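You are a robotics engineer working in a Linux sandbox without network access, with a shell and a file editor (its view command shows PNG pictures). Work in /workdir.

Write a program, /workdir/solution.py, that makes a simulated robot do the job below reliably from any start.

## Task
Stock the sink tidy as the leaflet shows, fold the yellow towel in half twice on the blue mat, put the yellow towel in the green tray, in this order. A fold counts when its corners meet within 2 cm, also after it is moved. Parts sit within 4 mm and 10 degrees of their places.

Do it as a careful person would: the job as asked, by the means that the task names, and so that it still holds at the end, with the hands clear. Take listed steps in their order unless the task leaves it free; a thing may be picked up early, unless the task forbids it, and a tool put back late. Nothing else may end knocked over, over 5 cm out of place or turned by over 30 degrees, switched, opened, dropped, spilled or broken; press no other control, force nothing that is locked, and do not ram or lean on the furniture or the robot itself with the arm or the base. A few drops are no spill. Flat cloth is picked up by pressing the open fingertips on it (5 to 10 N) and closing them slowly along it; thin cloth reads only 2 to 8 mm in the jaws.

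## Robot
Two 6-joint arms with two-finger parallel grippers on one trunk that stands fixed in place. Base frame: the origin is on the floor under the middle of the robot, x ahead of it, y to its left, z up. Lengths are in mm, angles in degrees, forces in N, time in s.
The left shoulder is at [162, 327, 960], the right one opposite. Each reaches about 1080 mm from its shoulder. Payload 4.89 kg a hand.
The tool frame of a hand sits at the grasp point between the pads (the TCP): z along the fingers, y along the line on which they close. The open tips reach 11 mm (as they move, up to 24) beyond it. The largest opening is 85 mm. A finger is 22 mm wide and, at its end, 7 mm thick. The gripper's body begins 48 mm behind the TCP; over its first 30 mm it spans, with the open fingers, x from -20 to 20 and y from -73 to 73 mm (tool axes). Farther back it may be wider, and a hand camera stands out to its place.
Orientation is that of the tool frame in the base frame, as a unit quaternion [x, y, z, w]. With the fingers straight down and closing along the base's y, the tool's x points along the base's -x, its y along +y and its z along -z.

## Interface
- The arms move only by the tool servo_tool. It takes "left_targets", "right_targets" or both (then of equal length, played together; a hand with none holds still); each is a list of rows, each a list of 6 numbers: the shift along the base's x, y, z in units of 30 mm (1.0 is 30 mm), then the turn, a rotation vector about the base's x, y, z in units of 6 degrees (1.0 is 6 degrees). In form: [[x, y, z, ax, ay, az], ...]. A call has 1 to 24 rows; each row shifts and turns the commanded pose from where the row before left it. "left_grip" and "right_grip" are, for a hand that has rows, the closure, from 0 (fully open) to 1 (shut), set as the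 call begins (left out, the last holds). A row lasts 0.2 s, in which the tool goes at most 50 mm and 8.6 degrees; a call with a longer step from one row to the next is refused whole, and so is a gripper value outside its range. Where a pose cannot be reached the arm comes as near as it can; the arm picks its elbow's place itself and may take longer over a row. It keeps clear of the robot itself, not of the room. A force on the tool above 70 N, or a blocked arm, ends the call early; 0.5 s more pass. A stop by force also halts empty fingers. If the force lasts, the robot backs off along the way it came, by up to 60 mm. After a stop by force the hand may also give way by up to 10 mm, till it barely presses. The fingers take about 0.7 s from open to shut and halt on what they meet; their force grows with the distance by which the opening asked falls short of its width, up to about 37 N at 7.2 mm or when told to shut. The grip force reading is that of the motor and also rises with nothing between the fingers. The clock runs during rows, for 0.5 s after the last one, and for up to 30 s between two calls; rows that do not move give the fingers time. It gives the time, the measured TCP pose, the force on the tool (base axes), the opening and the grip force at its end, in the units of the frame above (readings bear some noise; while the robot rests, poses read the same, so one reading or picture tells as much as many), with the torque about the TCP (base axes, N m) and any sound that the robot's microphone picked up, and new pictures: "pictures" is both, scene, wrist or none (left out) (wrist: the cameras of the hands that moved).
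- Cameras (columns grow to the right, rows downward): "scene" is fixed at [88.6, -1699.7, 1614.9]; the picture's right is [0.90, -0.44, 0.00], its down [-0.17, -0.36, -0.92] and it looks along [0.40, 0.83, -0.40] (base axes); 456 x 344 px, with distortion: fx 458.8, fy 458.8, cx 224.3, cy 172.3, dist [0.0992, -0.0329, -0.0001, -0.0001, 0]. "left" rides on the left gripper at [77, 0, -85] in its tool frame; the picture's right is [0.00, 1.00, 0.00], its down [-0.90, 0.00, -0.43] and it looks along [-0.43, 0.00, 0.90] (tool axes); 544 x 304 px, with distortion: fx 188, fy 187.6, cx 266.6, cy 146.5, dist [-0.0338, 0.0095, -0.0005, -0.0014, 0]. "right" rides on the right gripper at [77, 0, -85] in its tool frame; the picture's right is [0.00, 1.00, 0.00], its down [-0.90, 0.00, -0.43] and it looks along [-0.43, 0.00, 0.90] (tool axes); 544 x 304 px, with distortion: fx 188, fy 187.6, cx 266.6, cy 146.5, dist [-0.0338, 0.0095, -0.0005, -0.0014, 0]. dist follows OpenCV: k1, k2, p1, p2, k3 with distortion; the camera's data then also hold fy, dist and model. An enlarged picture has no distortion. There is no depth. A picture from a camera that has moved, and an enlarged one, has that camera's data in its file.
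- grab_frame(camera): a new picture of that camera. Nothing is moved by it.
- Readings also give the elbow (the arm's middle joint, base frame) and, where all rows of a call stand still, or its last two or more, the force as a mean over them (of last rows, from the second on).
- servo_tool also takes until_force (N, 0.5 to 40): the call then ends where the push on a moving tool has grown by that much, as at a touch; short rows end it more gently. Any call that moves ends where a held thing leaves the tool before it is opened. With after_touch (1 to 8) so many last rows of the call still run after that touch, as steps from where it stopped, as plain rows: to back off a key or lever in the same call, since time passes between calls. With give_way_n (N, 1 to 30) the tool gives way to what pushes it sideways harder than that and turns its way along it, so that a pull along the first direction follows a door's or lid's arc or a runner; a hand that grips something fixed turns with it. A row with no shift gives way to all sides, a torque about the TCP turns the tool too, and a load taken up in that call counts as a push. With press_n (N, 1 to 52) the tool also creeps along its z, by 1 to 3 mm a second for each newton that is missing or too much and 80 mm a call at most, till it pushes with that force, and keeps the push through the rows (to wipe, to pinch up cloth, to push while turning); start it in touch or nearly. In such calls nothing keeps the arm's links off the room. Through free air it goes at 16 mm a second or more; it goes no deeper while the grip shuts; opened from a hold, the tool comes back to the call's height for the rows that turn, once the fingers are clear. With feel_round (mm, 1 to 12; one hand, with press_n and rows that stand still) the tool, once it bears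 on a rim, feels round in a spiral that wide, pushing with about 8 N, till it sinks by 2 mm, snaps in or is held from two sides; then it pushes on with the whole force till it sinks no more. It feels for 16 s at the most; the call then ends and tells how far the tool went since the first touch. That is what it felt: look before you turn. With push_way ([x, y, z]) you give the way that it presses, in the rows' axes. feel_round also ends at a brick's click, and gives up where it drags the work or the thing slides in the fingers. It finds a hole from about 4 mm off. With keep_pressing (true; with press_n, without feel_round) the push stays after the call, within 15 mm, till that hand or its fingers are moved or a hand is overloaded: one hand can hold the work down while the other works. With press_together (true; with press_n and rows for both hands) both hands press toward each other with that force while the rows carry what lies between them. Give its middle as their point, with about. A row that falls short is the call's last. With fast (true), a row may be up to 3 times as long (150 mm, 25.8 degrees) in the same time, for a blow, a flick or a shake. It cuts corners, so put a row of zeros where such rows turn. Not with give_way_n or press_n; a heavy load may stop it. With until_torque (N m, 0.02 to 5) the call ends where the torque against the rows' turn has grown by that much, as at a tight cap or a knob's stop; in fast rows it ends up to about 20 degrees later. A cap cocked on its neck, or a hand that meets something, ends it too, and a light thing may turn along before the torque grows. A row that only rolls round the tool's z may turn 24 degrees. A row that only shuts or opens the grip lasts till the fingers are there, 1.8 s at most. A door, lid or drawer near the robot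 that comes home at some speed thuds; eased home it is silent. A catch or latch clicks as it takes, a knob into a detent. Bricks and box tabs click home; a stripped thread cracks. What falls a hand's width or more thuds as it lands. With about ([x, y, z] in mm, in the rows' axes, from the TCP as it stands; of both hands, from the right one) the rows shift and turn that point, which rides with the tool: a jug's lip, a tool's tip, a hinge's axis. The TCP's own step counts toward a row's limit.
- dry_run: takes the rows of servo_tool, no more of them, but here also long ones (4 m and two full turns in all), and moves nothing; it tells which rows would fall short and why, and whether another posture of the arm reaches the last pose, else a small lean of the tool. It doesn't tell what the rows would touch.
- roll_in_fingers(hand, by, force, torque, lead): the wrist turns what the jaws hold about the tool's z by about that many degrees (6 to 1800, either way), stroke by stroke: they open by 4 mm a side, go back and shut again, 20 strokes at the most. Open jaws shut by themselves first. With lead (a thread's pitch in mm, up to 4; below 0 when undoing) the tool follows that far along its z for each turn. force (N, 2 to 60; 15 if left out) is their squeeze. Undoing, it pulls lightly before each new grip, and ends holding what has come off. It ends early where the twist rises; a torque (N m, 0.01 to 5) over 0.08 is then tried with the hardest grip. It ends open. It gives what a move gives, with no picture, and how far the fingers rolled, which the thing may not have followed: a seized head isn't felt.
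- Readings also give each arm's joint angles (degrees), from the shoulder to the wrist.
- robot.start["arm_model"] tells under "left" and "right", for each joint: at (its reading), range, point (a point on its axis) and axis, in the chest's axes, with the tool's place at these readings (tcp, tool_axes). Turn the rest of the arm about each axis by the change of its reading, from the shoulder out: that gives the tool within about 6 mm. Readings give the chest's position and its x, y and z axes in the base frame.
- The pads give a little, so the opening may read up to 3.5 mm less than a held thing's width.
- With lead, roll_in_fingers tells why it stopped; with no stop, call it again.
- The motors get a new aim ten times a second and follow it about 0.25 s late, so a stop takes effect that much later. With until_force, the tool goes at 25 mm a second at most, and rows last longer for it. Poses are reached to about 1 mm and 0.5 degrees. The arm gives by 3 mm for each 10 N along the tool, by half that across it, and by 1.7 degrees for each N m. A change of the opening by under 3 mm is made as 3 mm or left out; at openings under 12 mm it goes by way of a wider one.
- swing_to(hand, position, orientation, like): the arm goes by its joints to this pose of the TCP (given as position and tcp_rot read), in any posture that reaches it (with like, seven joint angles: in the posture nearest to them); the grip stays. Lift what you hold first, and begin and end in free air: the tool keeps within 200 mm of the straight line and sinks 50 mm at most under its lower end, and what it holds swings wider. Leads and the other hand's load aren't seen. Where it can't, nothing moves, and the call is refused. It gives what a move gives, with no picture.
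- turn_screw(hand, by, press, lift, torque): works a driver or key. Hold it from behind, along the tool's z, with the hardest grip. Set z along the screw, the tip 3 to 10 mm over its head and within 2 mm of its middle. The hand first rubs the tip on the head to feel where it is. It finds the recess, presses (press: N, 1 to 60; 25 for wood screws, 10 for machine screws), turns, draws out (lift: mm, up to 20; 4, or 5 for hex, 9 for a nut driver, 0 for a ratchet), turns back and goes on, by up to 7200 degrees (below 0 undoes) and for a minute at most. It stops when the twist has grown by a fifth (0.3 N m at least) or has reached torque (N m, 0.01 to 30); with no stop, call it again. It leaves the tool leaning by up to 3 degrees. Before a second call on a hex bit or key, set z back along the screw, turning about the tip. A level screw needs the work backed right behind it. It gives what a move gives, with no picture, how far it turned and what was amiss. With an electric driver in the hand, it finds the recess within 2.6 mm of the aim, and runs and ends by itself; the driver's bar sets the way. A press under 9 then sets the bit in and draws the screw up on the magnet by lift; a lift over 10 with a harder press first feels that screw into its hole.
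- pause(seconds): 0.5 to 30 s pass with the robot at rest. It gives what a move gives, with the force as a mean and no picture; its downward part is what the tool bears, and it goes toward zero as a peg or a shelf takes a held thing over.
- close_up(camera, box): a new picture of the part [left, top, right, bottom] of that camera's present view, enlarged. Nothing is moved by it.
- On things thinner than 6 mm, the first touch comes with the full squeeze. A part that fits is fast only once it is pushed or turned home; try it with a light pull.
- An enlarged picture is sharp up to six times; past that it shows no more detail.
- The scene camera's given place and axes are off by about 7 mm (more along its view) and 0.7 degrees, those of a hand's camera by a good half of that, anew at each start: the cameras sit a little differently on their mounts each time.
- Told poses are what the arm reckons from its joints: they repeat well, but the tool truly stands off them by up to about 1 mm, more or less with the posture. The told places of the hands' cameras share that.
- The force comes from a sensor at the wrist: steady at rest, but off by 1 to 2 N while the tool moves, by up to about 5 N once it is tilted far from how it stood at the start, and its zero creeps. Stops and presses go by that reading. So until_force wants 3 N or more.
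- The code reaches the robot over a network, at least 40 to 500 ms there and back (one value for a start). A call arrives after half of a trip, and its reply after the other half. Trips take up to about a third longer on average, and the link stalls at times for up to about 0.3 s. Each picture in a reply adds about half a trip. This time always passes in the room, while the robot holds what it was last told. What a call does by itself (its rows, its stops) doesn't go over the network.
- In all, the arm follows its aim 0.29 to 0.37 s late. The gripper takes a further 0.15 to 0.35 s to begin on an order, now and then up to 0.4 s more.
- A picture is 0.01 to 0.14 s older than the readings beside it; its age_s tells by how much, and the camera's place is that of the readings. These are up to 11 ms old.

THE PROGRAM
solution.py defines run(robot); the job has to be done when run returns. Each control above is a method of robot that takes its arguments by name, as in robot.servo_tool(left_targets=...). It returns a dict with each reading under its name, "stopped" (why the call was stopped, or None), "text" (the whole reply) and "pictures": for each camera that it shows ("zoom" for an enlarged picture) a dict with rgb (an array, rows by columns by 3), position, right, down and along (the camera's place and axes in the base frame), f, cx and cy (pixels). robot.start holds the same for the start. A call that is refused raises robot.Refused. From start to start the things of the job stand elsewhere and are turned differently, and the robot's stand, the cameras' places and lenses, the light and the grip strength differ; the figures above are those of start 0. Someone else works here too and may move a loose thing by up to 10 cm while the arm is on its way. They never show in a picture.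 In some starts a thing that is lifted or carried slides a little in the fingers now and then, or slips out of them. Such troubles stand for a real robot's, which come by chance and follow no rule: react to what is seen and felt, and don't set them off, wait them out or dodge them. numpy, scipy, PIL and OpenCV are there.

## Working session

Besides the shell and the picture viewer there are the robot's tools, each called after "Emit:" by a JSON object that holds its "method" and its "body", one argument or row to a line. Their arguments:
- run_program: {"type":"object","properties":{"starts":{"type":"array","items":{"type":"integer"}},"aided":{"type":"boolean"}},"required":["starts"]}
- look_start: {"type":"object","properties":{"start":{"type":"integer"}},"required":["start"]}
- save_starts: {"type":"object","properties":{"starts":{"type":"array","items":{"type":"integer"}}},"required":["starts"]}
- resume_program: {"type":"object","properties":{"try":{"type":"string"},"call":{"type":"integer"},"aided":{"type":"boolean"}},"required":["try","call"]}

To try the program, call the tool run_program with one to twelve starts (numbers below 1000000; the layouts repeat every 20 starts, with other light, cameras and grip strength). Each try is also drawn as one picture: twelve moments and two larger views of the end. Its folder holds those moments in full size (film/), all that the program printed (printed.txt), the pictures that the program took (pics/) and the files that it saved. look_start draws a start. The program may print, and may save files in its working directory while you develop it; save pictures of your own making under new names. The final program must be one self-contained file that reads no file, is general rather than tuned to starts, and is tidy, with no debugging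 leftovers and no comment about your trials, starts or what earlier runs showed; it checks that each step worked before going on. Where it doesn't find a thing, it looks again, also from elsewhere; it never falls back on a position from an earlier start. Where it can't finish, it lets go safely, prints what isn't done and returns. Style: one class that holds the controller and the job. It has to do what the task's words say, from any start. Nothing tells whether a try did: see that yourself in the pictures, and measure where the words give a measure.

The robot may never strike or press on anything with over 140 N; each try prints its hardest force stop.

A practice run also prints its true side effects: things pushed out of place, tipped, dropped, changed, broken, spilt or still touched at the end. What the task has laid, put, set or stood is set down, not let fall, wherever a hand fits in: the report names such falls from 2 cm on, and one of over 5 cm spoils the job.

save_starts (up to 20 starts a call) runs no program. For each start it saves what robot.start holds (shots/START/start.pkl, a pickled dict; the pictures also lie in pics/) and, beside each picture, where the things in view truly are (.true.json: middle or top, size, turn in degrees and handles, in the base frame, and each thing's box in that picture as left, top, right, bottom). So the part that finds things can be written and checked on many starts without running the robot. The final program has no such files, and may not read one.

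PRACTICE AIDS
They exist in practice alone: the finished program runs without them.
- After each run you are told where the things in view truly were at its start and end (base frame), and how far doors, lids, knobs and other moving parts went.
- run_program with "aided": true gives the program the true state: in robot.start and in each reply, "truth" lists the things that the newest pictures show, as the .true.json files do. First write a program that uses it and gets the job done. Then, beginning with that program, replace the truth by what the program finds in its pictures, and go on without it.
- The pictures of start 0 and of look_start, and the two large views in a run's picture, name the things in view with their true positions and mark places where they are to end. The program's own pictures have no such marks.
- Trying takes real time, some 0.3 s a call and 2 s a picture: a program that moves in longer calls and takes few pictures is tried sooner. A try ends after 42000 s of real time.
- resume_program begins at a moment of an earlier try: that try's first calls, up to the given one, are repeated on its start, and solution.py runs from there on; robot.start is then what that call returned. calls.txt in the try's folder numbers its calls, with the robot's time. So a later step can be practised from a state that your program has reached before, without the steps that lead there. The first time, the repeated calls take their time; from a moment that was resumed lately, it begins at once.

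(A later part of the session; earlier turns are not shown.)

```bash
cd /workdir; cat dev3.py; cat dev4.py; cat devlib.py; cat solution.py
```

```text
import sys; sys.path[:0]=['/workdir','/workdir/src']
from motion import *
from towel import *
import pickle,cv2,time
from devlib import index
I=lambda a: np.round(a).astype(int).tolist()
LAY=pickle.load(open('/workdir/tmp/layouts.pkl','rb'))
def rect(c,yaw,s):
    R=Rot.from_euler('z',yaw,degrees=True).as_matrix()[:2,:2]
    return np.array([c[:2]+R@[i*s[0]/2,j*s[1]/2] for i,j in ((-1,-1),(1,-1),(1,1),(-1,1))])
class Aided(Motion,Towel):
    outside=5
    def __init__(s,robot,n=None):
        s.robot=robot; s.state=dict(robot.start); s.k=0; s.log=open('log.txt','w')
        if n is None:
            T={t['name']:t for t in robot.start['truth']}
            n=min(range(20),key=lambda n:sum(np.linalg.norm(np.array(T[k].get('centre',T[k].get('top')))-v.get('centre',v.get('top'))) for k,v in LAY[n].items() if k in T and k!='yellow towel'))
        s.n=n; L=s.L=LAY[n]; s.short=n in(3,6,18); t=L['white sink tidy']; ax=s.heading(t['yaw']+90); c=np.array(t['centre'][:2]); side=-s.heading(t['yaw'])
        g=L['linen tray']; s.tray=(np.array(g['top'][:2]),g['yaw']); b=np.array(L['small dish soap bottle']['centre'][:2])
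        s.blocks={'tray':(c+side*50,t['yaw'],(190,330),752),'tidy':(c+side*40,t['yaw'],(150,290),808),'bottle':(b-side*46,t['yaw'],(140,50),874),'green':(s.tray[0],g['yaw'],(205,270),768)}
        mc,back=(np.array([715,10.]),LEFT) if s.short else (np.array([860,0.]),AHEAD)
        for i,(v,h) in enumerate(((185,60),(210,120),(240,190),(270,270))): s.blocks[i]=(mc+back*(v+150),s.bearing(back),(300,960 if s.short else 2000),740+h)
        if s.short: s.spot=np.array([630,-72.])
        else:
            br=rect(c+side*50,t['yaw'],(190,330)); gr=rect(s.tray[0],g['yaw'],(205,270))
            def pts(r): P=np.vstack([np.linspace(r[i],r[i-1],30) for i in range(4)]); return P[P[:,0]<850]
            hi,lo=pts(br)[:,1].min(),pts(gr)[:,1].max(); s.spot=np.array([636,max((hi+lo)/2,hi-185)])
    def say(s,*a): print(*a,file=s.log,flush=True)
    def move(s,ways,step=46,gap=None,**k):
        P=s.spread(ways,step); n=len(next(iter(P.values()))); g=gap if gap is not None else 30
        w=[(h[0],I([x.min() for x in s.room(h,P[h],g)])) for h in P]; ap=s.apart(*[P[h] if h in P else np.repeat(s.where(h)[None],n,0) for h in HANDS],g).min()
        r=Motion.move(s,ways,step,gap,**k); e=[round(np.linalg.norm((s.where(h)-ways[h][-1])[:3])) for h in ways]
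        s.say('  mv t',s.state['t'],{h[0]:I(ways[h][-1]) for h in ways},w,'apart',round(ap),'err',e,'gap',[s.state[h+'_finger_gap'] for h in HANDS],r or '')
        if r and 'as much' not in r: print('STOP',s.state['t'],r[:90])
        return r
    def pic(s,cam,name,box=None):
        r=s.robot.grab_frame(camera=cam) if box is None else s.robot.close_up(camera=cam,box=box); p=r['pictures'][cam if box is None else 'zoom']
        s.k+=1; name=f'{s.k:02d}_{name}'
        cv2.imwrite(name+'.png',p['rgb'][:,:,::-1]); pickle.dump({'pic':p,'state':{k:v for k,v in s.state.items() if k not in('pictures','arm_model')},'truth':r.get('truth')},open(name+'.pkl','wb'))
        for t in r.get('truth') or []:
            if t['name']=='yellow towel': s.C=np.array(t['own_corners']); s.open=t['lies_open']; s.say(name,I(s.C),s.open); return s.C
        s.say(name,'towel not in view'); return s.pic('scene',name[3:]) if cam!='scene' else s.C
    def intool(s,h,c):
        q=s.where(h); return I(s.rotation(q).inv().apply(c-q[:3]))
    def over(s,targets,name,height=130):
        now={h:(np.r_[s.where(h)[:2],max(s.where(h)[2],TABLE+height),s.where(h)[3:]],None) for h in targets}
        s.follow([now,{h:(s.pose(xy,TABLE+height,yaw),None) for h,(xy,yaw) in targets.items()}],gap=36,rest=1)
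        for h in targets: c=s.pic(h,name+h[0])
        return c
    def grab(s,grips,tag,**k):
        miss=s.pinch(grips,**k); print(tag,[s.state[h+'_finger_gap'] for h in grips],end=' ')
        if miss:
            s.let_go({h:np.zeros(2) for h in miss})
        return miss
    def corner_pair(s):
        x,y=s.spot; c=s.pic('scene','s')
        s.rest('left')
        bis=s.heading(-60 if s.short else -150); yaw=s.jaw_yaw(bis,20)
        s.over({'right':(c[1,:2],yaw)},'heap')
        u=s.heading(-15 if s.short else -105); v=s.heading(-105 if s.short else 165)
        if s.grab({'right':(c[1,:2]+v*12,u,s.jaw_yaw(u,30),0)},'A'): return
        q=s.where('right'); R=lambda dx,dy,h,yaw=q[3]: {'right':(s.pose((x+dx,y+dy),TABLE+h,yaw),None)}
        s.follow([{'right':(q+[0,0,80,0,0,0],None)},{'right':(s.pose((q[:2]+s.spot+[100,0])/2,TABLE+330,q[3]),None)},R(15,-20,505,0)],step=40,rest=4)
        s.pic('scene','hangA')
        s.follow([R(25,-20,470,0),R(120,-25,410,0),R(200,-30,330,0)],step=25)
        for k in range(3):
            c=s.pic('scene','s'); c=s.over({'left':(c[3,:2],90 if 0 else -90)},'trail'); u=s.unit(s.where('right')[:2]-c[3,:2]); print('trail',I(c[3]),end=' ')
            if not s.grab({'left':(c[3,:2],u,s.jaw_yaw(u,-90),0)},'C',opening=40): break
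        else: return
        yaws={'left':-90,'right':90} if s.var%2 else {'left':-175+15,'right':0}
        now={'left':(s.where('left')+[0,40,120,0,0,0],None),'right':(s.where('right')+[-40,-80,0,0,0,0],None)}
        s.follow([now])
        half=s.stretch(x+5,290,400,500,yaws); c=s.pic('scene','diag'); print('diag',round(2*half),I(c[0]),I(c[2]),end=' '); half-=5
        s.follow([s.both(x+dx,h,half,yaws) for dx,h in ((5,260),(15,232),(75,190),(135,125))],step=25)
        s.pic('left','Wl'); s.pic('right','Wr')
        s.follow([{'right':(s.pose((x+150,y-130),TABLE+40,yaws['right']),None)}],step=30); s.let_go({'right':np.zeros(2)})
        for k in range(3):
            c=s.pic('scene','s'); c=s.over({'right':(c[2,:2],90)},'W'); print('W',I(c[2]),I(c[0]),end=' ')
            v=s.unit(s.where('left')[:2]-c[2,:2]); u=np.array([v[1],-v[0]])
            if not s.grab({'right':(c[2,:2]+v*12,u,s.jaw_yaw(u,60),0)},'D'): break
        else: return
        s.follow([{'left':(s.where('left')+[-40,-30,60,0,0,0],None),'right':(s.where('right')+[10,-70,120,0,0,0],None)}])
        return True
    YAWS={'left':-90,'right':90}
    def hang_lay(s,tag):
        half=s.stretch(s.spot[0]-18,420,240,310,s.YAWS); c=s.pic('scene','hang'); top=np.argsort(-c[:,2])[:2]; top=top[np.argsort(-c[top,1])]
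        print('\n'+tag,'taut',round(2*half),s.intool('left',c[top[0]]),s.intool('right',c[top[1]]),end=' '); half-=3
        s.lay_tail(half,s.YAWS); s.pic('left','taill'); c=s.pic('right','tailr'); low=np.array([3-i for i in top])
        print('tail',I(c[low]-np.r_[s.spot,740]),round(np.linalg.norm(c[low[0]]-c[low[1]])),end=' ')
        s.top,s.low,s.half=top,low,half; return c[low,:2]
    def regrasp(s):
        s.follow([s.both(s.spot[0]+250,30,s.half,s.YAWS)],step=30); s.let_go({h:np.zeros(2) for h in HANDS})
        hs=list(HANDS); c=s.C
        for k in range(3):
            c=s.over({h:(c[s.low[HANDS.index(h)],:2],s.YAWS[h]) for h in hs},'rg'); T=dict(zip(HANDS,c[s.low,:2])); e=s.unit(T['left']-T['right']); n=np.array([e[1],-e[0]])
            hs=s.grab({h:(T[h]-e*SIDE[h]*13,n,s.jaw_yaw(n,s.YAWS[h]),0) for h in hs},'rg')
            if not hs: return True
    def fold1(s,T,back=30,lean=20,H=9,wipe=30):
        e=s.unit(T[0]-T[1]); n=np.array([e[1],-e[0]]); m=T.mean(0)
        f=lambda dx,z,l:{h:(s.pose(m+e*s.half*SIDE[h]+n*(dx+back),TABLE+z,s.YAWS[h]+s.bearing(n),n*l),n) for h in HANDS}
        s.follow([f(165,185,5),f(90,110,lean),f(18,35,lean),f(0,H,lean)],step=22)
        c=s.pic('scene','down'); print('\ndown',I(c[s.top]-c[s.low]),end=' ')
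        s.let_go({h:-n*wipe for h in HANDS})
        c=s.over({h:(T[i],s.YAWS[h]) for i,h in enumerate(HANDS)},'f1'); print('FOLD1',I(c[s.top]-c[s.low]),s.open,end=' ')
        s.rest('left'); s.follow([{'right':(s.pose(m+n*120,TABLE+240,0,(-12,0)),AHEAD)}],gap=85,rest=1); return s.pic('right','fold1')
    def fold2(s,roll=4,opening=40,wipe=32,back=33,H=12):
        c=s.C; a,b=c[s.low[0],:2],c[s.low[1],:2]; e=s.unit(a-b); n=np.array([e[1],-e[0]]); W=np.linalg.norm(a-b); yaw=s.bearing(n)
        off=(c[s.top[1],:2]-b); b2=b+n*max(0,off@n)+e*min(0,off@e); depth=190+(c[s.top,:2]-c[s.low,:2]).mean(0)@n/2
        G={'left':(b2+n*13,e,yaw,24),'right':(b+n*(depth-18),e,yaw,0)}
        P=s.pinch_poses(G,opening,roll); s.move({'right':[P['right']+[0,0,100,0,0,0]]},gap=opening); s.move({h:[P[h]+[0,0,100,0,0,0]] for h in HANDS},gap=opening,rest=1)
        s.pic('left','p2l'); s.pic('right','p2r'); print()
        if s.grab(G,'F2',opening=opening,roll=roll,force=8): return
        q={h:s.where(h) for h in HANDS}; D=(a-q['left'][:2])@e-back
        f=lambda d,z,l:{h:(q[h]+[*(e*d),z,0,*(-e*l)],n) for h in HANDS}
        s.follow([f(8,30,4)],step=15); c=s.pic('scene','up2'); print('bottom',s.intool('left',c[s.low[1]]),'top',s.intool('left',c[s.top[1]]),end=' ')
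        s.follow([f(D/2,D/2-8,8),f(D-18,35,14),f(D,H-2,14)],step=22)
        s.let_go({h:e*wipe for h in HANDS}); s.rest('left')
        s.follow([{'right':(s.pose(a-e*70+n*120,TABLE+200,0,(-12,0)),AHEAD)}],gap=85,rest=1); c=s.pic('right','fold2')
        s.e,s.nn=e,n; return s.spreadof('FOLD2')
    def spreadof(s,tag):
        c=s.C; sp=round(max(np.linalg.norm(u-v) for u in c for v in c)); print(tag,I(c[[s.top[0],s.top[1],s.low[1]]]-c[s.low[0]]),'spread',sp,s.open,'t',s.state['t'],end=' '); return sp
    def carry(s,roll=5):
        e,n=s.e,s.nn; k=s.C[:,:2].mean(0); g=k-e*146+n*95; yaw=s.bearing(n); print()
        s.over({'right':(g,yaw)},'p3')
        if s.grab({'right':(g,e,yaw,0)},'carry',opening=48,roll=roll,force=9): return
        c,ty=s.tray; d=s.heading(ty) ; q=s.where('right'); end=c+d*42; y2=ty+90
        if s.short: d=-e; end=q[:2]+[40,-100]; y2=0; c=end-d*42
        W=lambda p,z,yw:{'right':(s.pose(p,TABLE+z,yw),None)}
        s.follow([W(q[:2]-e*10,45,yaw),W(c-d*130,50,(yaw+y2)/2),W(c-d*60,50,y2),W(end-d*15,35,y2),W(end,16,y2)],step=18)
        s.let_go({'right':d*30}); s.follow([{'right':(s.pose(c+[25,0],TABLE+220,0,(-12,0)),AHEAD)}],gap=85,rest=1); s.pic('right','end'); s.spreadof('END')
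from dev3 import *
class Bench(Aided):
    def squeeze(s,poses,op=40,force=8,shift=None,tag='',pics=False):
        "poses: hand -> pose of the tips' middle on the mat"
        up=lambda dz:{h:[q+[0,0,dz,0,0,0]] for h,q in poses.items()}
        s.move({h:up(60)[h]+up(22)[h] for h in poses},gap=op,rest=1)
        s.move(up(0),step=10)
        s.servo(press_n=force,**{h+'_targets':STILL*3 for h in poses})
        z0=[round(s.where(h)[2]-TABLE,1) for h in poses]
        if pics:
            for h in poses: s.pic(h,tag+'on'+h[0],[190,150,344,260])
        n=int(op/4); o={h+'_grip':1 for h in poses}
        for h in poses: o[h+'_targets']=[[*(np.array(shift[h])/30/n),0,0,0,0]]*n if shift and h in shift else STILL*2
        t=s.state['t']; s.servo(press_n=force,**o)
        print(tag,'z',z0,'dt',round(s.state['t']-t,1),[(s.state[h+'_finger_gap'],s.state[h+'_grasp_force']) for h in poses],end=' ')
        s.move({h:[s.where(h)+[0,0,5,0,0,0]] for h in poses},gap=0,rest=2)
        print([(s.state[h+'_finger_gap']) for h in poses])
    def low_(s,xy,yaw,pitch=0,roll=(0,0)):
        a=s.heading(yaw); p=np.radians(pitch)
        return s.pose(xy,TABLE+5+11*abs(np.sin(p)),yaw,a*pitch+roll)
    def view(s,xy,name,h=240):
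        s.rest('left'); s.follow([{'right':(s.pose(xy,TABLE+h,0,(-12,0)),AHEAD)}],gap=85,rest=1); return s.pic('right',name)
    def errs(s,tag):
        c=s.C; sp=max(np.linalg.norm(u-v) for u in c for v in c); print(tag,I(c-[0,0,740]),'spread',round(sp),s.open,'t',s.state['t'])
    def place1(s,back=(28,28),lean=15,H=9):
        c=s.pic('scene','s'); s.top=np.argsort(-c[:,2])[:2]; s.top=s.top[np.argsort(-c[s.top,1])]; s.low=3-s.top
        T=c[s.low,:2]; s.half=(s.where('left')[1]-s.where('right')[1])/2
        e=s.unit(T[0]-T[1]); n=np.array([e[1],-e[0]]); m=T.mean(0)
        f=lambda dx,z,l:{h:(s.pose(m+e*s.half*SIDE[h]+n*(dx+back[i]),TABLE+z,s.YAWS[h]+s.bearing(n),n*l),n) for i,h in enumerate(HANDS)}
        s.follow([f(165,185,5),f(90,110,lean),f(18,35,lean),f(0,H,lean)],step=22)
        s.servo(**{h+'_targets':STILL*2 for h in HANDS},**{h+'_grip':1-36/85 for h in HANDS})
        s.move({h:[s.where(h)+[0,0,25,0,0,0],s.where(h)+[0,0,70,0,0,0]] for h in HANDS},step=16)
        c=s.view(m+n*120,'fold1'); print('FOLD1',I(c[s.top]-c[s.low]),s.open)
    def frame(s):
        c=s.C; a,b=c[s.low[0],:2],c[s.low[1],:2]; e=s.unit(a-b); n=np.array([e[1],-e[0]]); short=(c[s.top,:2]-c[s.low,:2]).mean(0)@n
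        return (a+b)/2,e,n,short,193+short/2
    def crease2(s,op=44,force=10,pitch=16,near=5,far=14):
        m,e,n,short,depth=s.frame(); yaw=s.bearing(n)
        P={'left':s.low_(m+n*(near+11*np.cos(np.radians(pitch))),yaw,pitch),'right':s.low_(m+n*(depth-far),yaw,0)}
        s.move({'right':[P['right']+[0,0,110,0,0,0]]},gap=op)
        s.squeeze(P,op,force,tag='F2',pics=True)
        q={h:s.where(h) for h in HANDS}; s.q2=q; s.e,s.nn=e,n
        f=lambda d,z,l=0:{h:[np.r_[q[h][:2]+e*d,TABLE+z,q[h][3],q[h][4:]+e*l]] for h in HANDS}; s.f=f
        s.move(f(0,60),step=15); s.pic('left','up_l'); s.pic('right','up_r')
        s.move(f(0,150),step=20,rest=2); s.pic('left','hang_l'); s.pic('scene','s'); s.errs('hang')
    def lay2(s,lean=30):
        f=s.f; W=[f(70,150),f(68,135),f(40,118,5),f(-15,75,lean/2),f(-80,28,lean),f(-100,14,lean)]
        s.move({h:[w[h][0] for w in W] for h in HANDS},step=20)
        s.servo(**{h+'_targets':STILL*2 for h in HANDS},**{h+'_grip':1-24/85 for h in HANDS})
        s.move({h:[s.where(h)+[*(-s.e*15),28,0,0,0],s.where(h)+[*(-s.e*25),80,0,0,0]] for h in HANDS},step=16)
        s.view(s.q2['right'][:2]-s.nn*50,'fold2',200); s.errs('FOLD2')
    def init1(s):
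        s.spot=np.array([575,-10.]); s.state.update(s.robot.pause(seconds=0.5)); c=s.pic('scene','s'); s.top=np.array([2,3]); s.low=np.array([1,0])
    def probe(s,hand,P,op,force,tag,shift=None,h=55,back=True):
        c0=s.pic('scene','s').copy(); s.squeeze({hand:P},op,force,{hand:shift} if shift is not None else None,tag=tag)
        c1=s.pic('scene','s').copy(); q=s.where(hand); s.move({hand:[q+[0,0,h,0,0,0]]},step=15); c=s.pic(hand,tag)
        print('   closed',I((c1-c0)[:,:2]),'lifted',I((c-c0)[:,:2]),'gap',s.state[hand+'_finger_gap'])
        if back:
            s.move({hand:[q+[0,0,2,0,0,0]]},step=20); s.servo(**{hand+'_targets':STILL*3,hand+'_grip':1-op/85}); s.move({hand:[q+[0,0,50,0,0,0]]},step=20)
            c=s.pic(hand,tag+'b'); print('   after',I((c-c0)[:,:2]))
    def edge(s,G,stages,force=6,tag='',pics=True,lean=np.zeros(2)):
        "G: hand->(outer finger's inner face point, inward, yaw); stages: [(gap, roll, which finger stays)]"
        op,roll,_=stages[0]; P={h:s.pose(p+u*op/2+lean*8/max(12,np.linalg.norm(lean)),TABLE+3+11*np.sin(np.radians(np.linalg.norm(lean))),yaw,u*roll+lean) for h,(p,u,yaw) in G.items()}
        up=lambda dz:{h:[q+[0,0,dz,0,0,0]] for h,q in P.items()}
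        s.move({h:up(70)[h]+up(20)[h] for h in P},gap=op,rest=1); s.move(up(0),step=10)
        def show(t): (print if t in ('on','up') else s.say)(tag,t,[(round(float(s.where(h)[2]-TABLE),1),s.state[h+'_finger_gap'],s.state[h+'_grasp_force'],round(s.state[h+'_ft_force'][2],1),round(float(np.cross(s.state[h+'_wrist_torque'],UP)[:2]@G[h][1]),2)) for h in P],round(s.state['t'],1))
        f0={h:s.state[h+'_ft_force'][2] for h in P}
        for k in range(3):
            s.servo(press_n=force,**{h+'_targets':STILL*3 for h in P})
            if min(s.state[h+'_ft_force'][2] for h in P)>force*0.55: break
        show('on')
        for g,r,stay in stages[1:]:
            n=max(2,int((op-g)/4)); o={}
            for h,(p,u,yaw) in G.items():
                turn=np.array([u[1],-u[0],0])*(r-roll); sh=np.r_[u*((op-max(g,3))/2*stay-TIP*np.radians(r-roll)),0]
                o[h+'_targets']=[[*(sh/30/n),*(turn/6/n)]]*n; o[h+'_grip']=1-g/85
            s.servo(press_n=force,**o); op,roll=g,r; show(g)
            if pics and g:
                for h in P: s.pic(h,f'{tag}{g}{h[0]}',[190,150,344,260])
        s.move({h:[s.where(h)+[0,0,4,0,0,0]] for h in P},gap=0,rest=2); show('up')
    def pairs(s,G,tag):
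        s.move({h:[s.where(h)+[*(G[h][1]*15),50,0,0,0]] for h in G},step=15); c=s.pic('scene','s')
        for h in G:
            i=HANDS.index(h); s.pic(h,tag+'L'+h[0],[170,110,364,250]); print('  ',h,s.state[h+'_finger_gap'],'bottom',s.intool(h,c[s.low[i]]),'top',s.intool(h,c[s.top[i]]))
    def crease3(s,op=36,off=0):
        m,e,n,short,depth=s.frame(); yaw=s.bearing(n); s.e,s.nn=e,n
        s.move({'right':[s.pose(m+n*(depth+40)-e*120,TABLE+130,yaw)]},gap=44)
        s.edge({'left':(m-n*4+e*off,n,yaw-90)},[(op,5.5,0),(op-15,8,1),(0,14,0)],tag='H',pics=False)
        s.squeeze({'right':s.pose(m+n*(depth-11),TABLE+4,yaw)},40,6,tag='C')
        q={h:s.where(h) for h in HANDS}; s.q2=q
        s.f=f=lambda d,z,l=0:{h:[np.r_[q[h][:2]+e*d,TABLE+z,q[h][3],q[h][4:]+e*l]] for h in HANDS}
        s.move(f(0,70),step=15); s.pic('right','up_r')
        s.move(f(0,155),step=20,rest=2); s.pic('right','hang_r'); s.errs('hang')
    def carry2(s,p,u,stages=((44,6,0),(26,8,1),(0,10,0)),H=165):
        yaw=s.bearing(u)-90; s.edge({'right':(p-u*4,u,yaw)},stages,tag='K',pics=False)
        q=s.where('right'); s.move({'right':[q+[*(u*25),60,0,0,0],s.pose(q[:2]+u*55,TABLE+H,yaw)]},step=20,rest=2); s.pic('scene','flag'); s.errs('flag')
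        s.pic('left','flagl')
        c,ty=s.tray; w=s.heading(ty); w=w*np.sign(w@[1,1] if s.short else w[1]); y2=s.bearing(w)-90
        W=lambda d,z,l:{'right':(s.pose(c+w*d,TABLE+z,y2,w*l),w)}
        s.follow([W(30,H+15,30)],step=30,rest=2); s.pic('scene','over'); s.errs('over')
        s.follow([W(38,135,30),W(20,118,30),W(-20,75,30),W(-62,36,30),W(-72,22,30)],step=18)
        s.servo(right_targets=STILL*2,right_grip=1-24/85); q=s.where('right')
        s.move({'right':[q+[*(-w*12),28,0,0,0],q+[*(-w*25),90,0,0,0]]},step=16)
        s.follow([{'right':(s.pose(c-[40,30],TABLE+200,0),None)}],gap=85,rest=1); s.pic('right','end'); s.errs('END')
    def lay3(s):
        f=s.f; W=[f(-62,150),f(-60,135),f(-35,118),f(20,75),f(80,28),f(92,13)]
        s.move({h:[w[h][0] for w in W] for h in HANDS},step=22)
        s.servo(**{h+'_targets':STILL*2 for h in HANDS},**{h+'_grip':1-24/85 for h in HANDS})
        s.move({h:[s.where(h)+[*(s.e*5),28,0,0,0],s.where(h)+[*(s.e*15),90,0,0,0]] for h in HANDS},step=22)
        s.view(s.q2['right'][:2]-s.nn*50,'fold2',200); s.errs('FOLD2')
    def stack(s,stages=((56,5,0),(32,8,1),(0,12,0)),H=265):
        c=s.C[:,:2]; u=s.unit(s.nn*0.8+s.e*0.6); v=np.array([-u[1],u[0]]); p=u*((c@u).min()-3)+v*((c@v).max()+(c@v).min())/2
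        yaw=s.jaw_yaw(u,0); s.edge({'right':(p,u,yaw)},stages,tag='K',pics=False)
        q=s.where('right'); s.move({'right':[q+[*(u*10),50,0,0,0]]},step=20); s.pic('right','kup',[170,110,364,250]); print([s.intool('right',x) for x in s.C])
        s.move({'right':[s.pose(q[:2]+u*45,TABLE+150,yaw),s.pose(q[:2]+u*110,TABLE+H,yaw)]},step=30,rest=2); s.pic('scene','flag'); s.errs('flag')
        c,ty=s.tray; a=s.heading(ty+90); w=s.unit(a*0.8+np.array([a[1],-a[0]])*-0.6)
        w=w*np.sign(w@s.unit(c-[60,-420])); y2=yaw+(s.bearing(w)-s.bearing(u)+180)%360-180; print('w',w,y2)
        W=lambda d,z,l:{'right':(s.pose(c+w*d,TABLE+z,y2,w*l),None)}
        s.follow([W(90,H,0)],step=30,rest=2); s.pic('scene','over')
        s.follow([W(100,215,0),W(65,190,5),W(0,125,10),W(-70,50,15),W(-92,20,15)],step=22)
        s.servo(right_targets=STILL*2,right_grip=1-18/85); q=s.where('right')
        s.move({'right':[q+[0,0,30,0,0,0],q+[0,0,90,0,0,0]]},step=16)
        s.follow([{'right':(s.pose(c+[0,0],TABLE+230,0),None)}],gap=85,rest=1); s.pic('right','end'); s.errs('END')
    def cone(s,var):
        x,y=s.spot; c=s.pic('scene','s')
        u=s.heading(-15 if s.short else -105); v=s.heading(-105 if s.short else 165)
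        s.follow([{'left':(s.pose((x+20,y+210),TABLE+210,-90,(0,-35)),None)}],gap=85)
        if var%2: b=s.unit(u+v); G=(c[1,:2]-b*2,b,s.jaw_yaw(b,20)); op=42
        else: G=(c[1,:2]+v*12-u*4,u,s.jaw_yaw(u,30)); op=36
        P=s.fit({'right':(s.pose(G[0]+G[1]*op/2,TABLE+5,G[2]),s.heading(G[2]))},op)['right']; print('pitch',I(P[4:]))
        s.edge({'right':G},[(op,2.5,0),(op-16,4,1),(0,8,0)],tag='A',pics=False,lean=P[4:])
        q=s.where('right'); R=lambda dx,h,yaw: {'right':(s.pose((x+dx,y-20),TABLE+h,yaw),None)}
        s.follow([{'right':(q+[0,0,80,0,0,0],None)},{'right':(s.pose((q[:2]+s.spot+[100,0])/2,TABLE+330,q[3]),None)}],step=40)
        for k,yaw in enumerate((-130,-70,-10,50,110,170)):
            s.follow(([R(150,400,yaw-40)] if k else [])+[R(40,495,yaw)],step=45,rest=4); c=s.pic('scene','s'); p=s.where('right')[:3]
            if s.state['right_finger_gap']<0.4: print('lost'); return
            print(k,'gap',s.state['right_finger_gap'],[(round(s.bearing(c[i]-p)),round(np.hypot(*(c[i]-p)[:2])),round(c[i,2]-p[2])) for i in (0,2,3)],s.intool('right',c[1]))
            W=[(40,452),(120,410),(200,345),(270,260)] if var//2%2 else [(40,440),(75,395),(150,320),(260,230)]
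            s.follow([R(dx,h,yaw) for dx,h in W],step=30,rest=1)
            s.pic('left',f'trail{k}',[130,20,414,200])
import numpy as np, cv2, pickle, time
from scipy.spatial.transform import Rotation as Rot
np.set_printoptions(precision=1,suppress=True,linewidth=160)
DOWN=Rot.from_quat([0,1,0,0])
def down(yaw=0,pitch=0,roll=0):
    "yaw about base z; pitch>0 tilts fingers forward (away from camera side); roll about forward axis"
    return Rot.from_euler('z',yaw,degrees=True)*Rot.from_euler('y',-pitch,degrees=True)*Rot.from_euler('x',roll,degrees=True)*DOWN
class Dev:
    def __init__(s,robot):
        s.robot=robot; s.st=dict(robot.start); s.n=0; s.t0=time.time()
    def pose(s,h):
        return np.array(s.st[h+'_position'],float),Rot.from_quat(s.st[h+'_tcp_rot'])
    def upd(s,r):
        s.st.update(r); return r
    def servo(s,**k):
        return s.upd(s.robot.servo_tool(**k))
    def rows(s,way,step=45,turn=8):
        "way: {hand:[(p,R),...]}"
        hs=list(way); cur={h:s.pose(h) for h in hs}; out={h:[] for h in hs}
        for i in range(len(way[hs[0]])):
            d={}
            for h in hs:
                p,R=way[h][i]; p=cur[h][0] if p is None else np.array(p,float); R=cur[h][1] if R is None else R
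                d[h]=(p-cur[h][0],(R*cur[h][1].inv()).as_rotvec(degrees=True)); cur[h]=(p,R)
            n=max(1,int(np.ceil(max(max(np.linalg.norm(a)/step,np.linalg.norm(b)/turn) for a,b in d.values()))))
            for h in hs: out[h]+=[list(map(float,np.r_[d[h][0]/30/n,d[h][1]/6/n]))]*n
        return out
    def path(s,way,step=45,turn=8,grip=None,hold=0,**k):
        rows=s.rows(way,step,turn)
        for h in rows: rows[h]+=[[0]*6]*hold
        n=len(next(iter(rows.values())))
        for i in range(0,n,24):
            a={h+'_targets':rows[h][i:i+24] for h in rows}
            if grip is not None:
                for h in rows: a[h+'_grip']=grip[h] if isinstance(grip,dict) else grip
            r=s.servo(**a,**k)
            if r['stopped']:
                print('  stopped:',r['stopped']); break
        return r
    def go(s,h,p=None,R=None,**k):
        r=s.path({h:[(p,R)]},**k); return r
    def by(s,h,d,**k):
        return s.go(h,s.pose(h)[0]+d,None,**k)
    def grip(s,h,g,n=1,**k):
        return s.servo(**{h+'_targets':[[0]*6]*n,h+'_grip':g},**k)
    def show(s,h,tag=''):
        print(tag,h,'t',s.st['t'],'wall',round(time.time()-s.t0),'p',s.st[h+'_position'],'F',s.st[h+'_ft_force'],'gap',s.st[h+'_finger_gap'],'gf',s.st[h+'_grasp_force'],'J',s.st[h+'_joint angles'])
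    def save(s,name,p,r):
        cv2.imwrite(name+'.png',p['rgb'][:,:,::-1])
        pickle.dump({'pic':p,'state':{k:v for k,v in s.st.items() if k!='pictures'},'truth':r.get('truth')},open(name+'.pkl','wb'))
    def pic(s,cam,name):
        r=s.robot.grab_frame(camera=cam); p=r['pictures'][cam]; s.save(name,p,r); s.last=r; return p
    def zoom(s,cam,box,name):
        r=s.robot.close_up(camera=cam,box=[int(b) for b in box]); p=r['pictures']['zoom']; s.save(name,p,r); s.last=r; return p
    def truth(s,name,r=None):
        r=r or s.last
        t=r['truth']
        if isinstance(t,dict): t=t.get('things',t)
        for x in t:
            if x['name']==name: return x
def proj(p,X):
    X=np.atleast_2d(X)-p['position']; c=np.c_[X@p['right'],X@p['down'],X@p['along']]
    x,y=c[:,0]/c[:,2],c[:,1]/c[:,2]
    if 'dist' in p:
        k1,k2,p1,p2,k3=p['dist']; r2=x*x+y*y; g=1+k1*r2+k2*r2**2+k3*r2**3
        x,y=x*g+2*p1*x*y+p2*(r2+2*x*x),y*g+p1*(r2+2*y*y)+2*p2*x*y
    return np.c_[p['f']*x+p['cx'],p.get('fy',p['f'])*y+p['cy']]
def boxof(p,X,m=0):
    u=proj(p,X); H,W=p['rgb'].shape[:2]
    return [max(0,u[:,0].min()-m),max(0,u[:,1].min()-m),min(W,u[:,0].max()+m),min(H,u[:,1].max()+m)]

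def ik(h,p,R):
    "joint angles (j1,j2,j4,j5,j6) and stretch distance"
    sg=1 if h=='right' else -1
    z=R.apply([0,0,1]); W=np.array(p,float)-242*z-[60,-420*sg,960]
    r=np.hypot(W[0],W[1]); a=np.arctan2(W[1],W[0])-sg*np.arcsin(min(1,134/r))
    u=np.array([np.cos(a),np.sin(a),0]); n=np.array([-np.sin(a),np.cos(a),0])
    a6=np.cross(z,n); a6/=np.linalg.norm(a6)
    P=W-100*a6
    return np.hypot(P@u,P[2])

def index():
    import os
    for i in range(100):
        try:
            os.close(os.open(f'/workdir/tmp/idx/{i}',os.O_CREAT|os.O_EXCL)); return i
        except FileExistsError: pass
def unit(a): return np.array([np.cos(np.radians(a)),np.sin(np.radians(a)),0])
Z=[[0]*6]

def ortho(p,c,half,z=741,s=1.0):
    "top view, rows = -x (far is up), columns = -y"
    n=int(2*half/s); i,j=np.mgrid[:n,:n]
    X=np.c_[c[0]+half-i.ravel()*s,c[1]+half-j.ravel()*s,np.full(n*n,z)]
    u=proj(p,X).astype(np.float32).reshape(n,n,2)
    return cv2.remap(p['rgb'],u[...,0],u[...,1],cv2.INTER_CUBIC)
def rect(t,s=None):
    c=np.array(t.get('centre',t.get('top'))[:2]); s=s or t['size']; a=np.radians(t['yaw']); R=np.array([[np.cos(a),-np.sin(a)],[np.sin(a),np.cos(a)]])
    return np.array([c+R@[i*s[0]/2,j*s[1]/2] for i,j in ((-1,-1),(1,-1),(1,1),(-1,1))])
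import sys; sys.path.insert(0,'/workdir')
from dev4 import *
def run(robot):
    d=Bench(robot); var=index(); print('var',var%4); d.cone(var)
```

```bash
cd /workdir; cat mont.py; ls shots/0 shots/0/pics; python -c "
import pickle
s=pickle.load(open('shots/0/start.pkl','rb')); print(s.keys())
for k,p in s['pictures'].items(): print(k,{a:b for a,b in p.items() if a!='rgb'})
L=pickle.load(open('tmp/layouts.pkl','rb'))
for k,v in L[0].items(): print(k,v)
"; python mont.py tmp/m.png 4 1 shots/{0,1,2,3,4,5,6,7,8,9,10,11}/pics/*scene.png
```

```text
#!/usr/bin/env python3
"""mont.py out cols scale files... : montage"""
import sys,cv2,numpy as np,os
out,cols,sc=sys.argv[1],int(sys.argv[2]),float(sys.argv[3])
ims=[]
for f in sys.argv[4:]:
    im=cv2.imread(f)
    im=cv2.resize(im,None,fx=sc,fy=sc,interpolation=cv2.INTER_CUBIC if sc>1 else cv2.INTER_AREA)
    lab=os.path.basename(f)[:-4]
    parts=f.split('/')
    if len(parts)>1 and parts[0]=='runs': lab=parts[1].replace('_start','s')+' '+lab
    cv2.putText(im,lab,(4,14),0,0.45,(0,0,0),3);cv2.putText(im,lab,(4,14),0,0.45,(0,255,255),1)
    ims.append(im)
H=max(i.shape[0] for i in ims);W=max(i.shape[1] for i in ims)
rows=(len(ims)+cols-1)//cols
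M=np.zeros((rows*H,cols*W,3),np.uint8)
for k,i in enumerate(ims):
    M[k//cols*H:k//cols*H+i.shape[0],k%cols*W:k%cols*W+i.shape[1]]=i
cv2.imwrite(out,M)
shots/0:
pics
start.pkl

shots/0/pics:
000_left.json
000_left.png
000_left.true.json
000_right.json
000_right.png
000_right.true.json
000_scene.json
000_scene.png
000_scene.true.json
dict_keys(['stopped', 'text', 't', 'left_position', 'left_tcp_rot', 'left_ft_force', 'left_wrist_torque', 'left_finger_gap', 'left_grasp_force', 'left_joint angles', 'left_elbow', 'right_position', 'right_tcp_rot', 'right_ft_force', 'right_wrist_torque', 'right_finger_gap', 'right_grasp_force', 'right_joint angles', 'right_elbow', 'chest position', 'chest axes', 'pictures', 'arm_model'])
scene {'position': array([   88.6, -1699.7,  1614.9]), 'right': array([ 0.9003, -0.4354,  0.    ]), 'down': array([-0.1739, -0.3595, -0.9168]), 'along': array([ 0.3991,  0.8254, -0.3994]), 'f': 458.8, 'cx': 224.3, 'cy': 172.3, 'fy': 458.8, 'dist': array([ 0.0992, -0.0329, -0.0001, -0.0001,  0.    ]), 'model': 'radial', 'age_s': 0.064}
right {'position': array([ 477.3, -232.2, 1159.9]), 'right': array([ 5.e-04,  1.e+00, -9.e-04]), 'down': array([ 0.9035, -0.    ,  0.4286]), 'along': array([ 0.4286, -0.0011, -0.9035]), 'f': 188.0, 'cx': 266.6, 'cy': 146.5, 'fy': 187.6, 'dist': array([-0.0338,  0.0095, -0.0005, -0.0014,  0.    ]), 'model': 'radial', 'age_s': 0.035}
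left {'position': array([ 324.9,  596.2, 1174.6]), 'right': array([-1.e-04,  1.e+00,  5.e-04]), 'down': array([ 9.025e-01, -1.000e-04,  4.307e-01]), 'along': array([ 4.307e-01,  5.000e-04, -9.025e-01]), 'f': 188.0, 'cx': 266.6, 'cy': 146.5, 'fy': 187.6, 'dist': array([-0.0338,  0.0095, -0.0005, -0.0014,  0.    ]), 'model': 'radial', 'age_s': 0.023}
white sink tidy {'name': 'white sink tidy', 'centre': [868.0, 110.0, 762.0], 'size': [68.0, 282.0, 37.0], 'yaw': -85.0, 'tilt': 0, 'foot_top_z': [744.0, 781.0], 'box': [89, 204, 135, 247]}
small dish soap bottle {'name': 'small dish soap bottle', 'centre': [986.0, 213.0, 808.0], 'size': [44.0, 44.0, 128.0], 'yaw': -85.0, 'tilt': 0, 'foot_top_z': [744.0, 872.0], 'box': [138, 289, 145, 300]}
wooden palm brush {'name': 'wooden palm brush', 'centre': [908.0, 206.0, 775.0], 'size': [52.0, 52.0, 62.0], 'yaw': 95.0, 'tilt': 0, 'foot_top_z': [744.0, 806.0]}
black sink stopper {'name': 'black sink stopper', 'centre': [835.0, 200.0, 760.0], 'size': [36.0, 36.0, 32.0], 'yaw': 95.0, 'tilt': 0, 'foot_top_z': [744.0, 776.0], 'box': [137, 226, 151, 239]}
blue scouring block {'name': 'blue scouring block', 'centre': [773.0, 194.0, 765.0], 'size': [48.0, 32.0, 42.0], 'yaw': -85.0, 'tilt': 0, 'foot_top_z': [744.0, 786.0], 'box': [120, 212, 147, 231]}
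pink soap bar {'name': 'pink soap bar', 'centre': [718.0, 189.0, 764.0], 'size': [48.0, 24.0, 40.0], 'yaw': -85.0, 'tilt': 0, 'foot_top_z': [744.0, 784.0], 'box': [114, 199, 140, 216]}
yellow towel {'name': 'yellow towel', 'centre': [837.0, -178.0, 760.0], 'corners': [[734.0, -278.0, 741.0], [833.0, -290.0, 763.0], [948.0, -95.0, 742.0], [823.0, -68.0, 741.0]], 'top_z': 803.0, 'own_corners': [[784.0, -105.0, 743.0], [948.0, -95.0, 742.0], [913.0, -183.0, 767.0], [741.0, -262.0, 741.0]], 'lies_open': 0.25, 'box': [-21, 203, 73, 253]}
blue mat {'name': 'blue mat', 'top': [860.0, -165.0, 740.0], 'size': [970.0, 480.0], 'yaw': -90.0}
linen tray {'name': 'linen tray', 'top': [834.0, -457.0, 744.0], 'size': [199.0, 264.0], 'yaw': -68.0}
```

View /workdir/tmp/m.png

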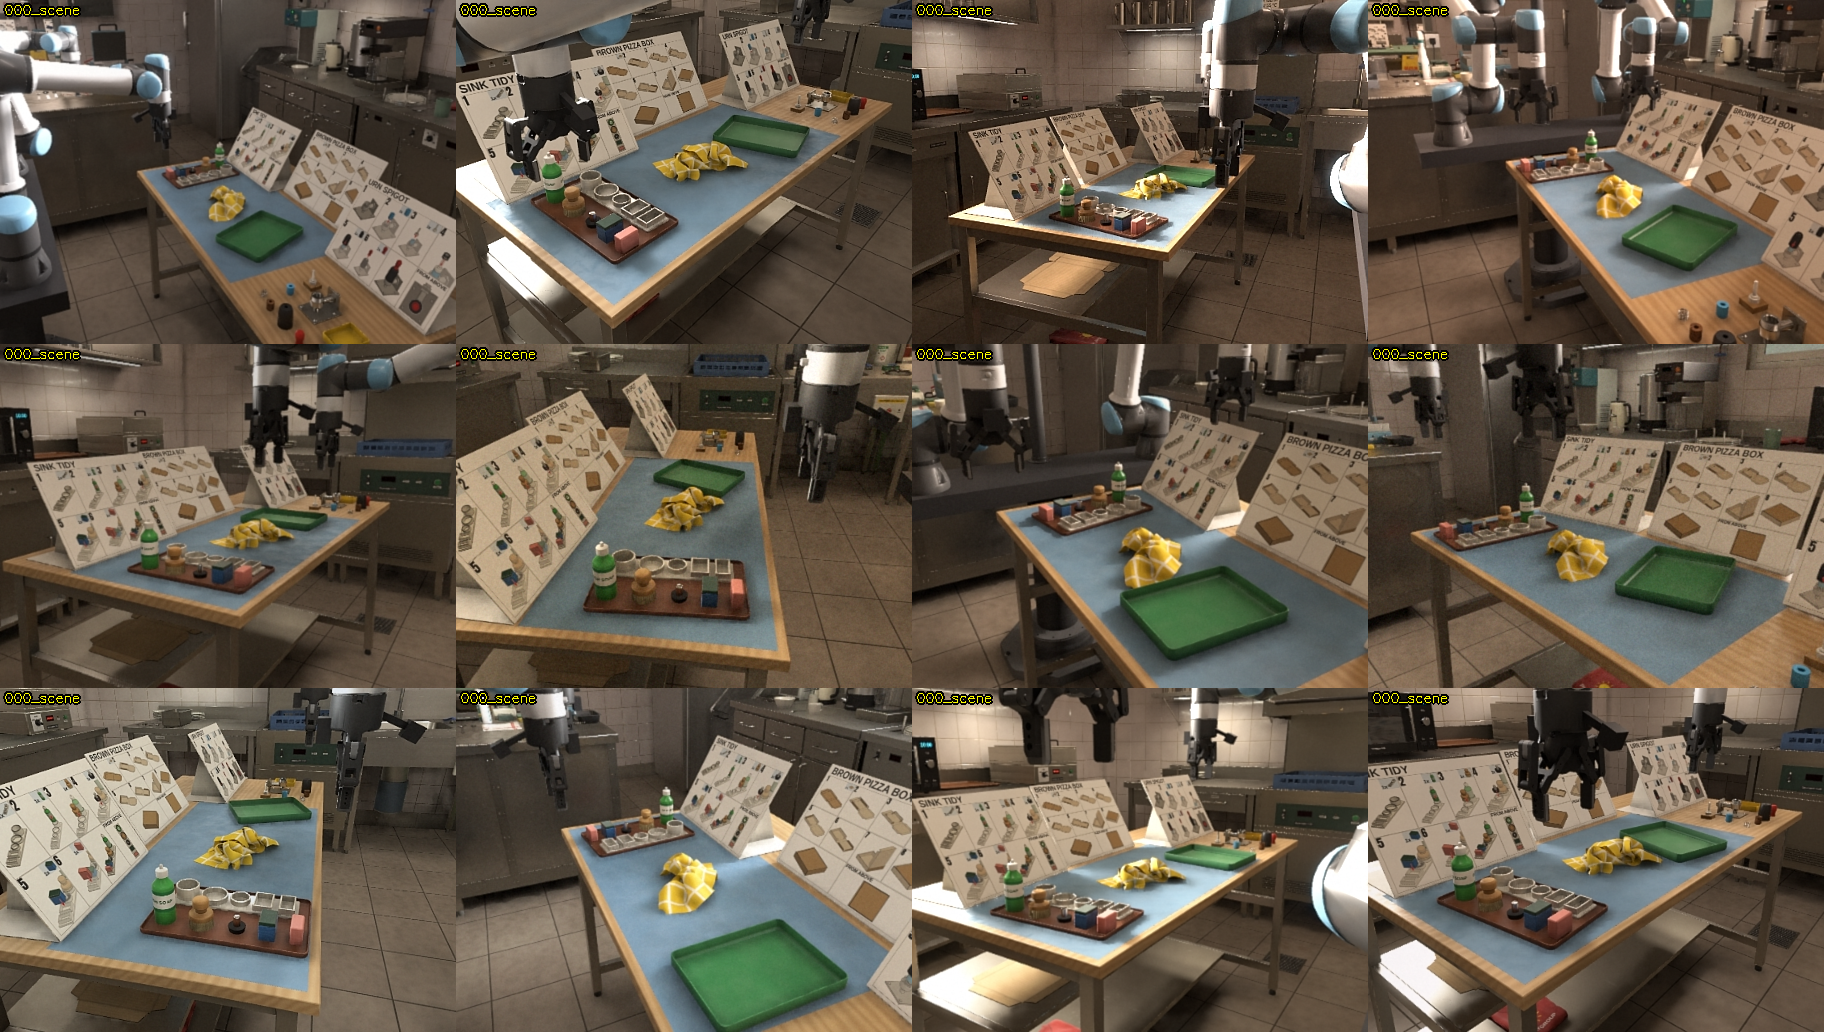

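```bash
cd /workdir; python -c "
import pickle,numpy as np
L=pickle.load(open('tmp/layouts.pkl','rb'))
for n in range(20):
    l=L[n]; s=pickle.load(open(f'shots/{n}/start.pkl','rb'))
    t=l['white sink tidy']; c=np.array(t['centre'][:2]); a=np.radians(t['yaw']); R=np.array([[np.cos(a),np.sin(a)],[-np.sin(a),np.cos(a)]])
    print(n,'mat',l['blue mat']['top'][:2],l['blue mat']['yaw'],'tidy',c,t['yaw'],'green',l['linen tray']['top'][:2],l['linen tray']['yaw'],[ (np.round(R@(np.array(l[k]['centre'][:2])-c)).astype(int).tolist(),int(l[k]['yaw']-t['yaw'])) for k in ('small dish soap bottle','wooden palm brush','black sink stopper','blue scouring block','pink soap bar') if k in l],np.round(s['left_position']),np.round(s['right_position']),round(s['pictures']['left']['f']),s['pictures']['left']['rgb'].shape[:2])
"; python mont.py tmp/m.png 3 1 shots/{0,1,2,3,4,5,6,7,8}/pics/*left.png
```

```text
0 mat [860.0, -165.0] -90.0 tidy [868. 110.] -85.0 green [834.0, -457.0] -68.0 [([-92, 127], 0), ([-92, 48], 180), ([-93, -25], 180), ([-92, -87], 0), ([-92, -143], 0)] [ 402.  597. 1090.] [ 554. -232. 1075.] 188 (304, 544)
1 mat [860.0, -165.0] -90.0 tidy [856. 110.] -91.0 green [806.0, -458.0] -75.0 [([-92, 126], 0), ([-92, 48], 180), ([-92, -26], 180), ([-92, -88], 0), ([-93, -143], 0)] [724. 320. 986.] [ 660. -371. 1089.] 188 (304, 544)Traceback (most recent call last):
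  File "<string>", line 7, in <module>
    print(n,'mat',l['blue mat']['top'][:2],l['blue mat']['yaw'],'tidy',c,t['yaw'],'green',l['linen tray']['top'][:2],l['linen tray']['yaw'],[ (np.round(R@(np.array(l[k]['centre'][:2])-c)).astype(int).tolist(),int(l[k]['yaw']-t['yaw'])) for k in ('small dish soap bottle','wooden palm brush','black sink stopper','blue scouring block','pink soap bar') if k in l],np.round(s['left_position']),np.round(s['right_position']),round(s['pictures']['left']['f']),s['pictures']['left']['rgb'].shape[:2])
                  ~^^^^^^^^^^^^
KeyError: 'blue mat'
```

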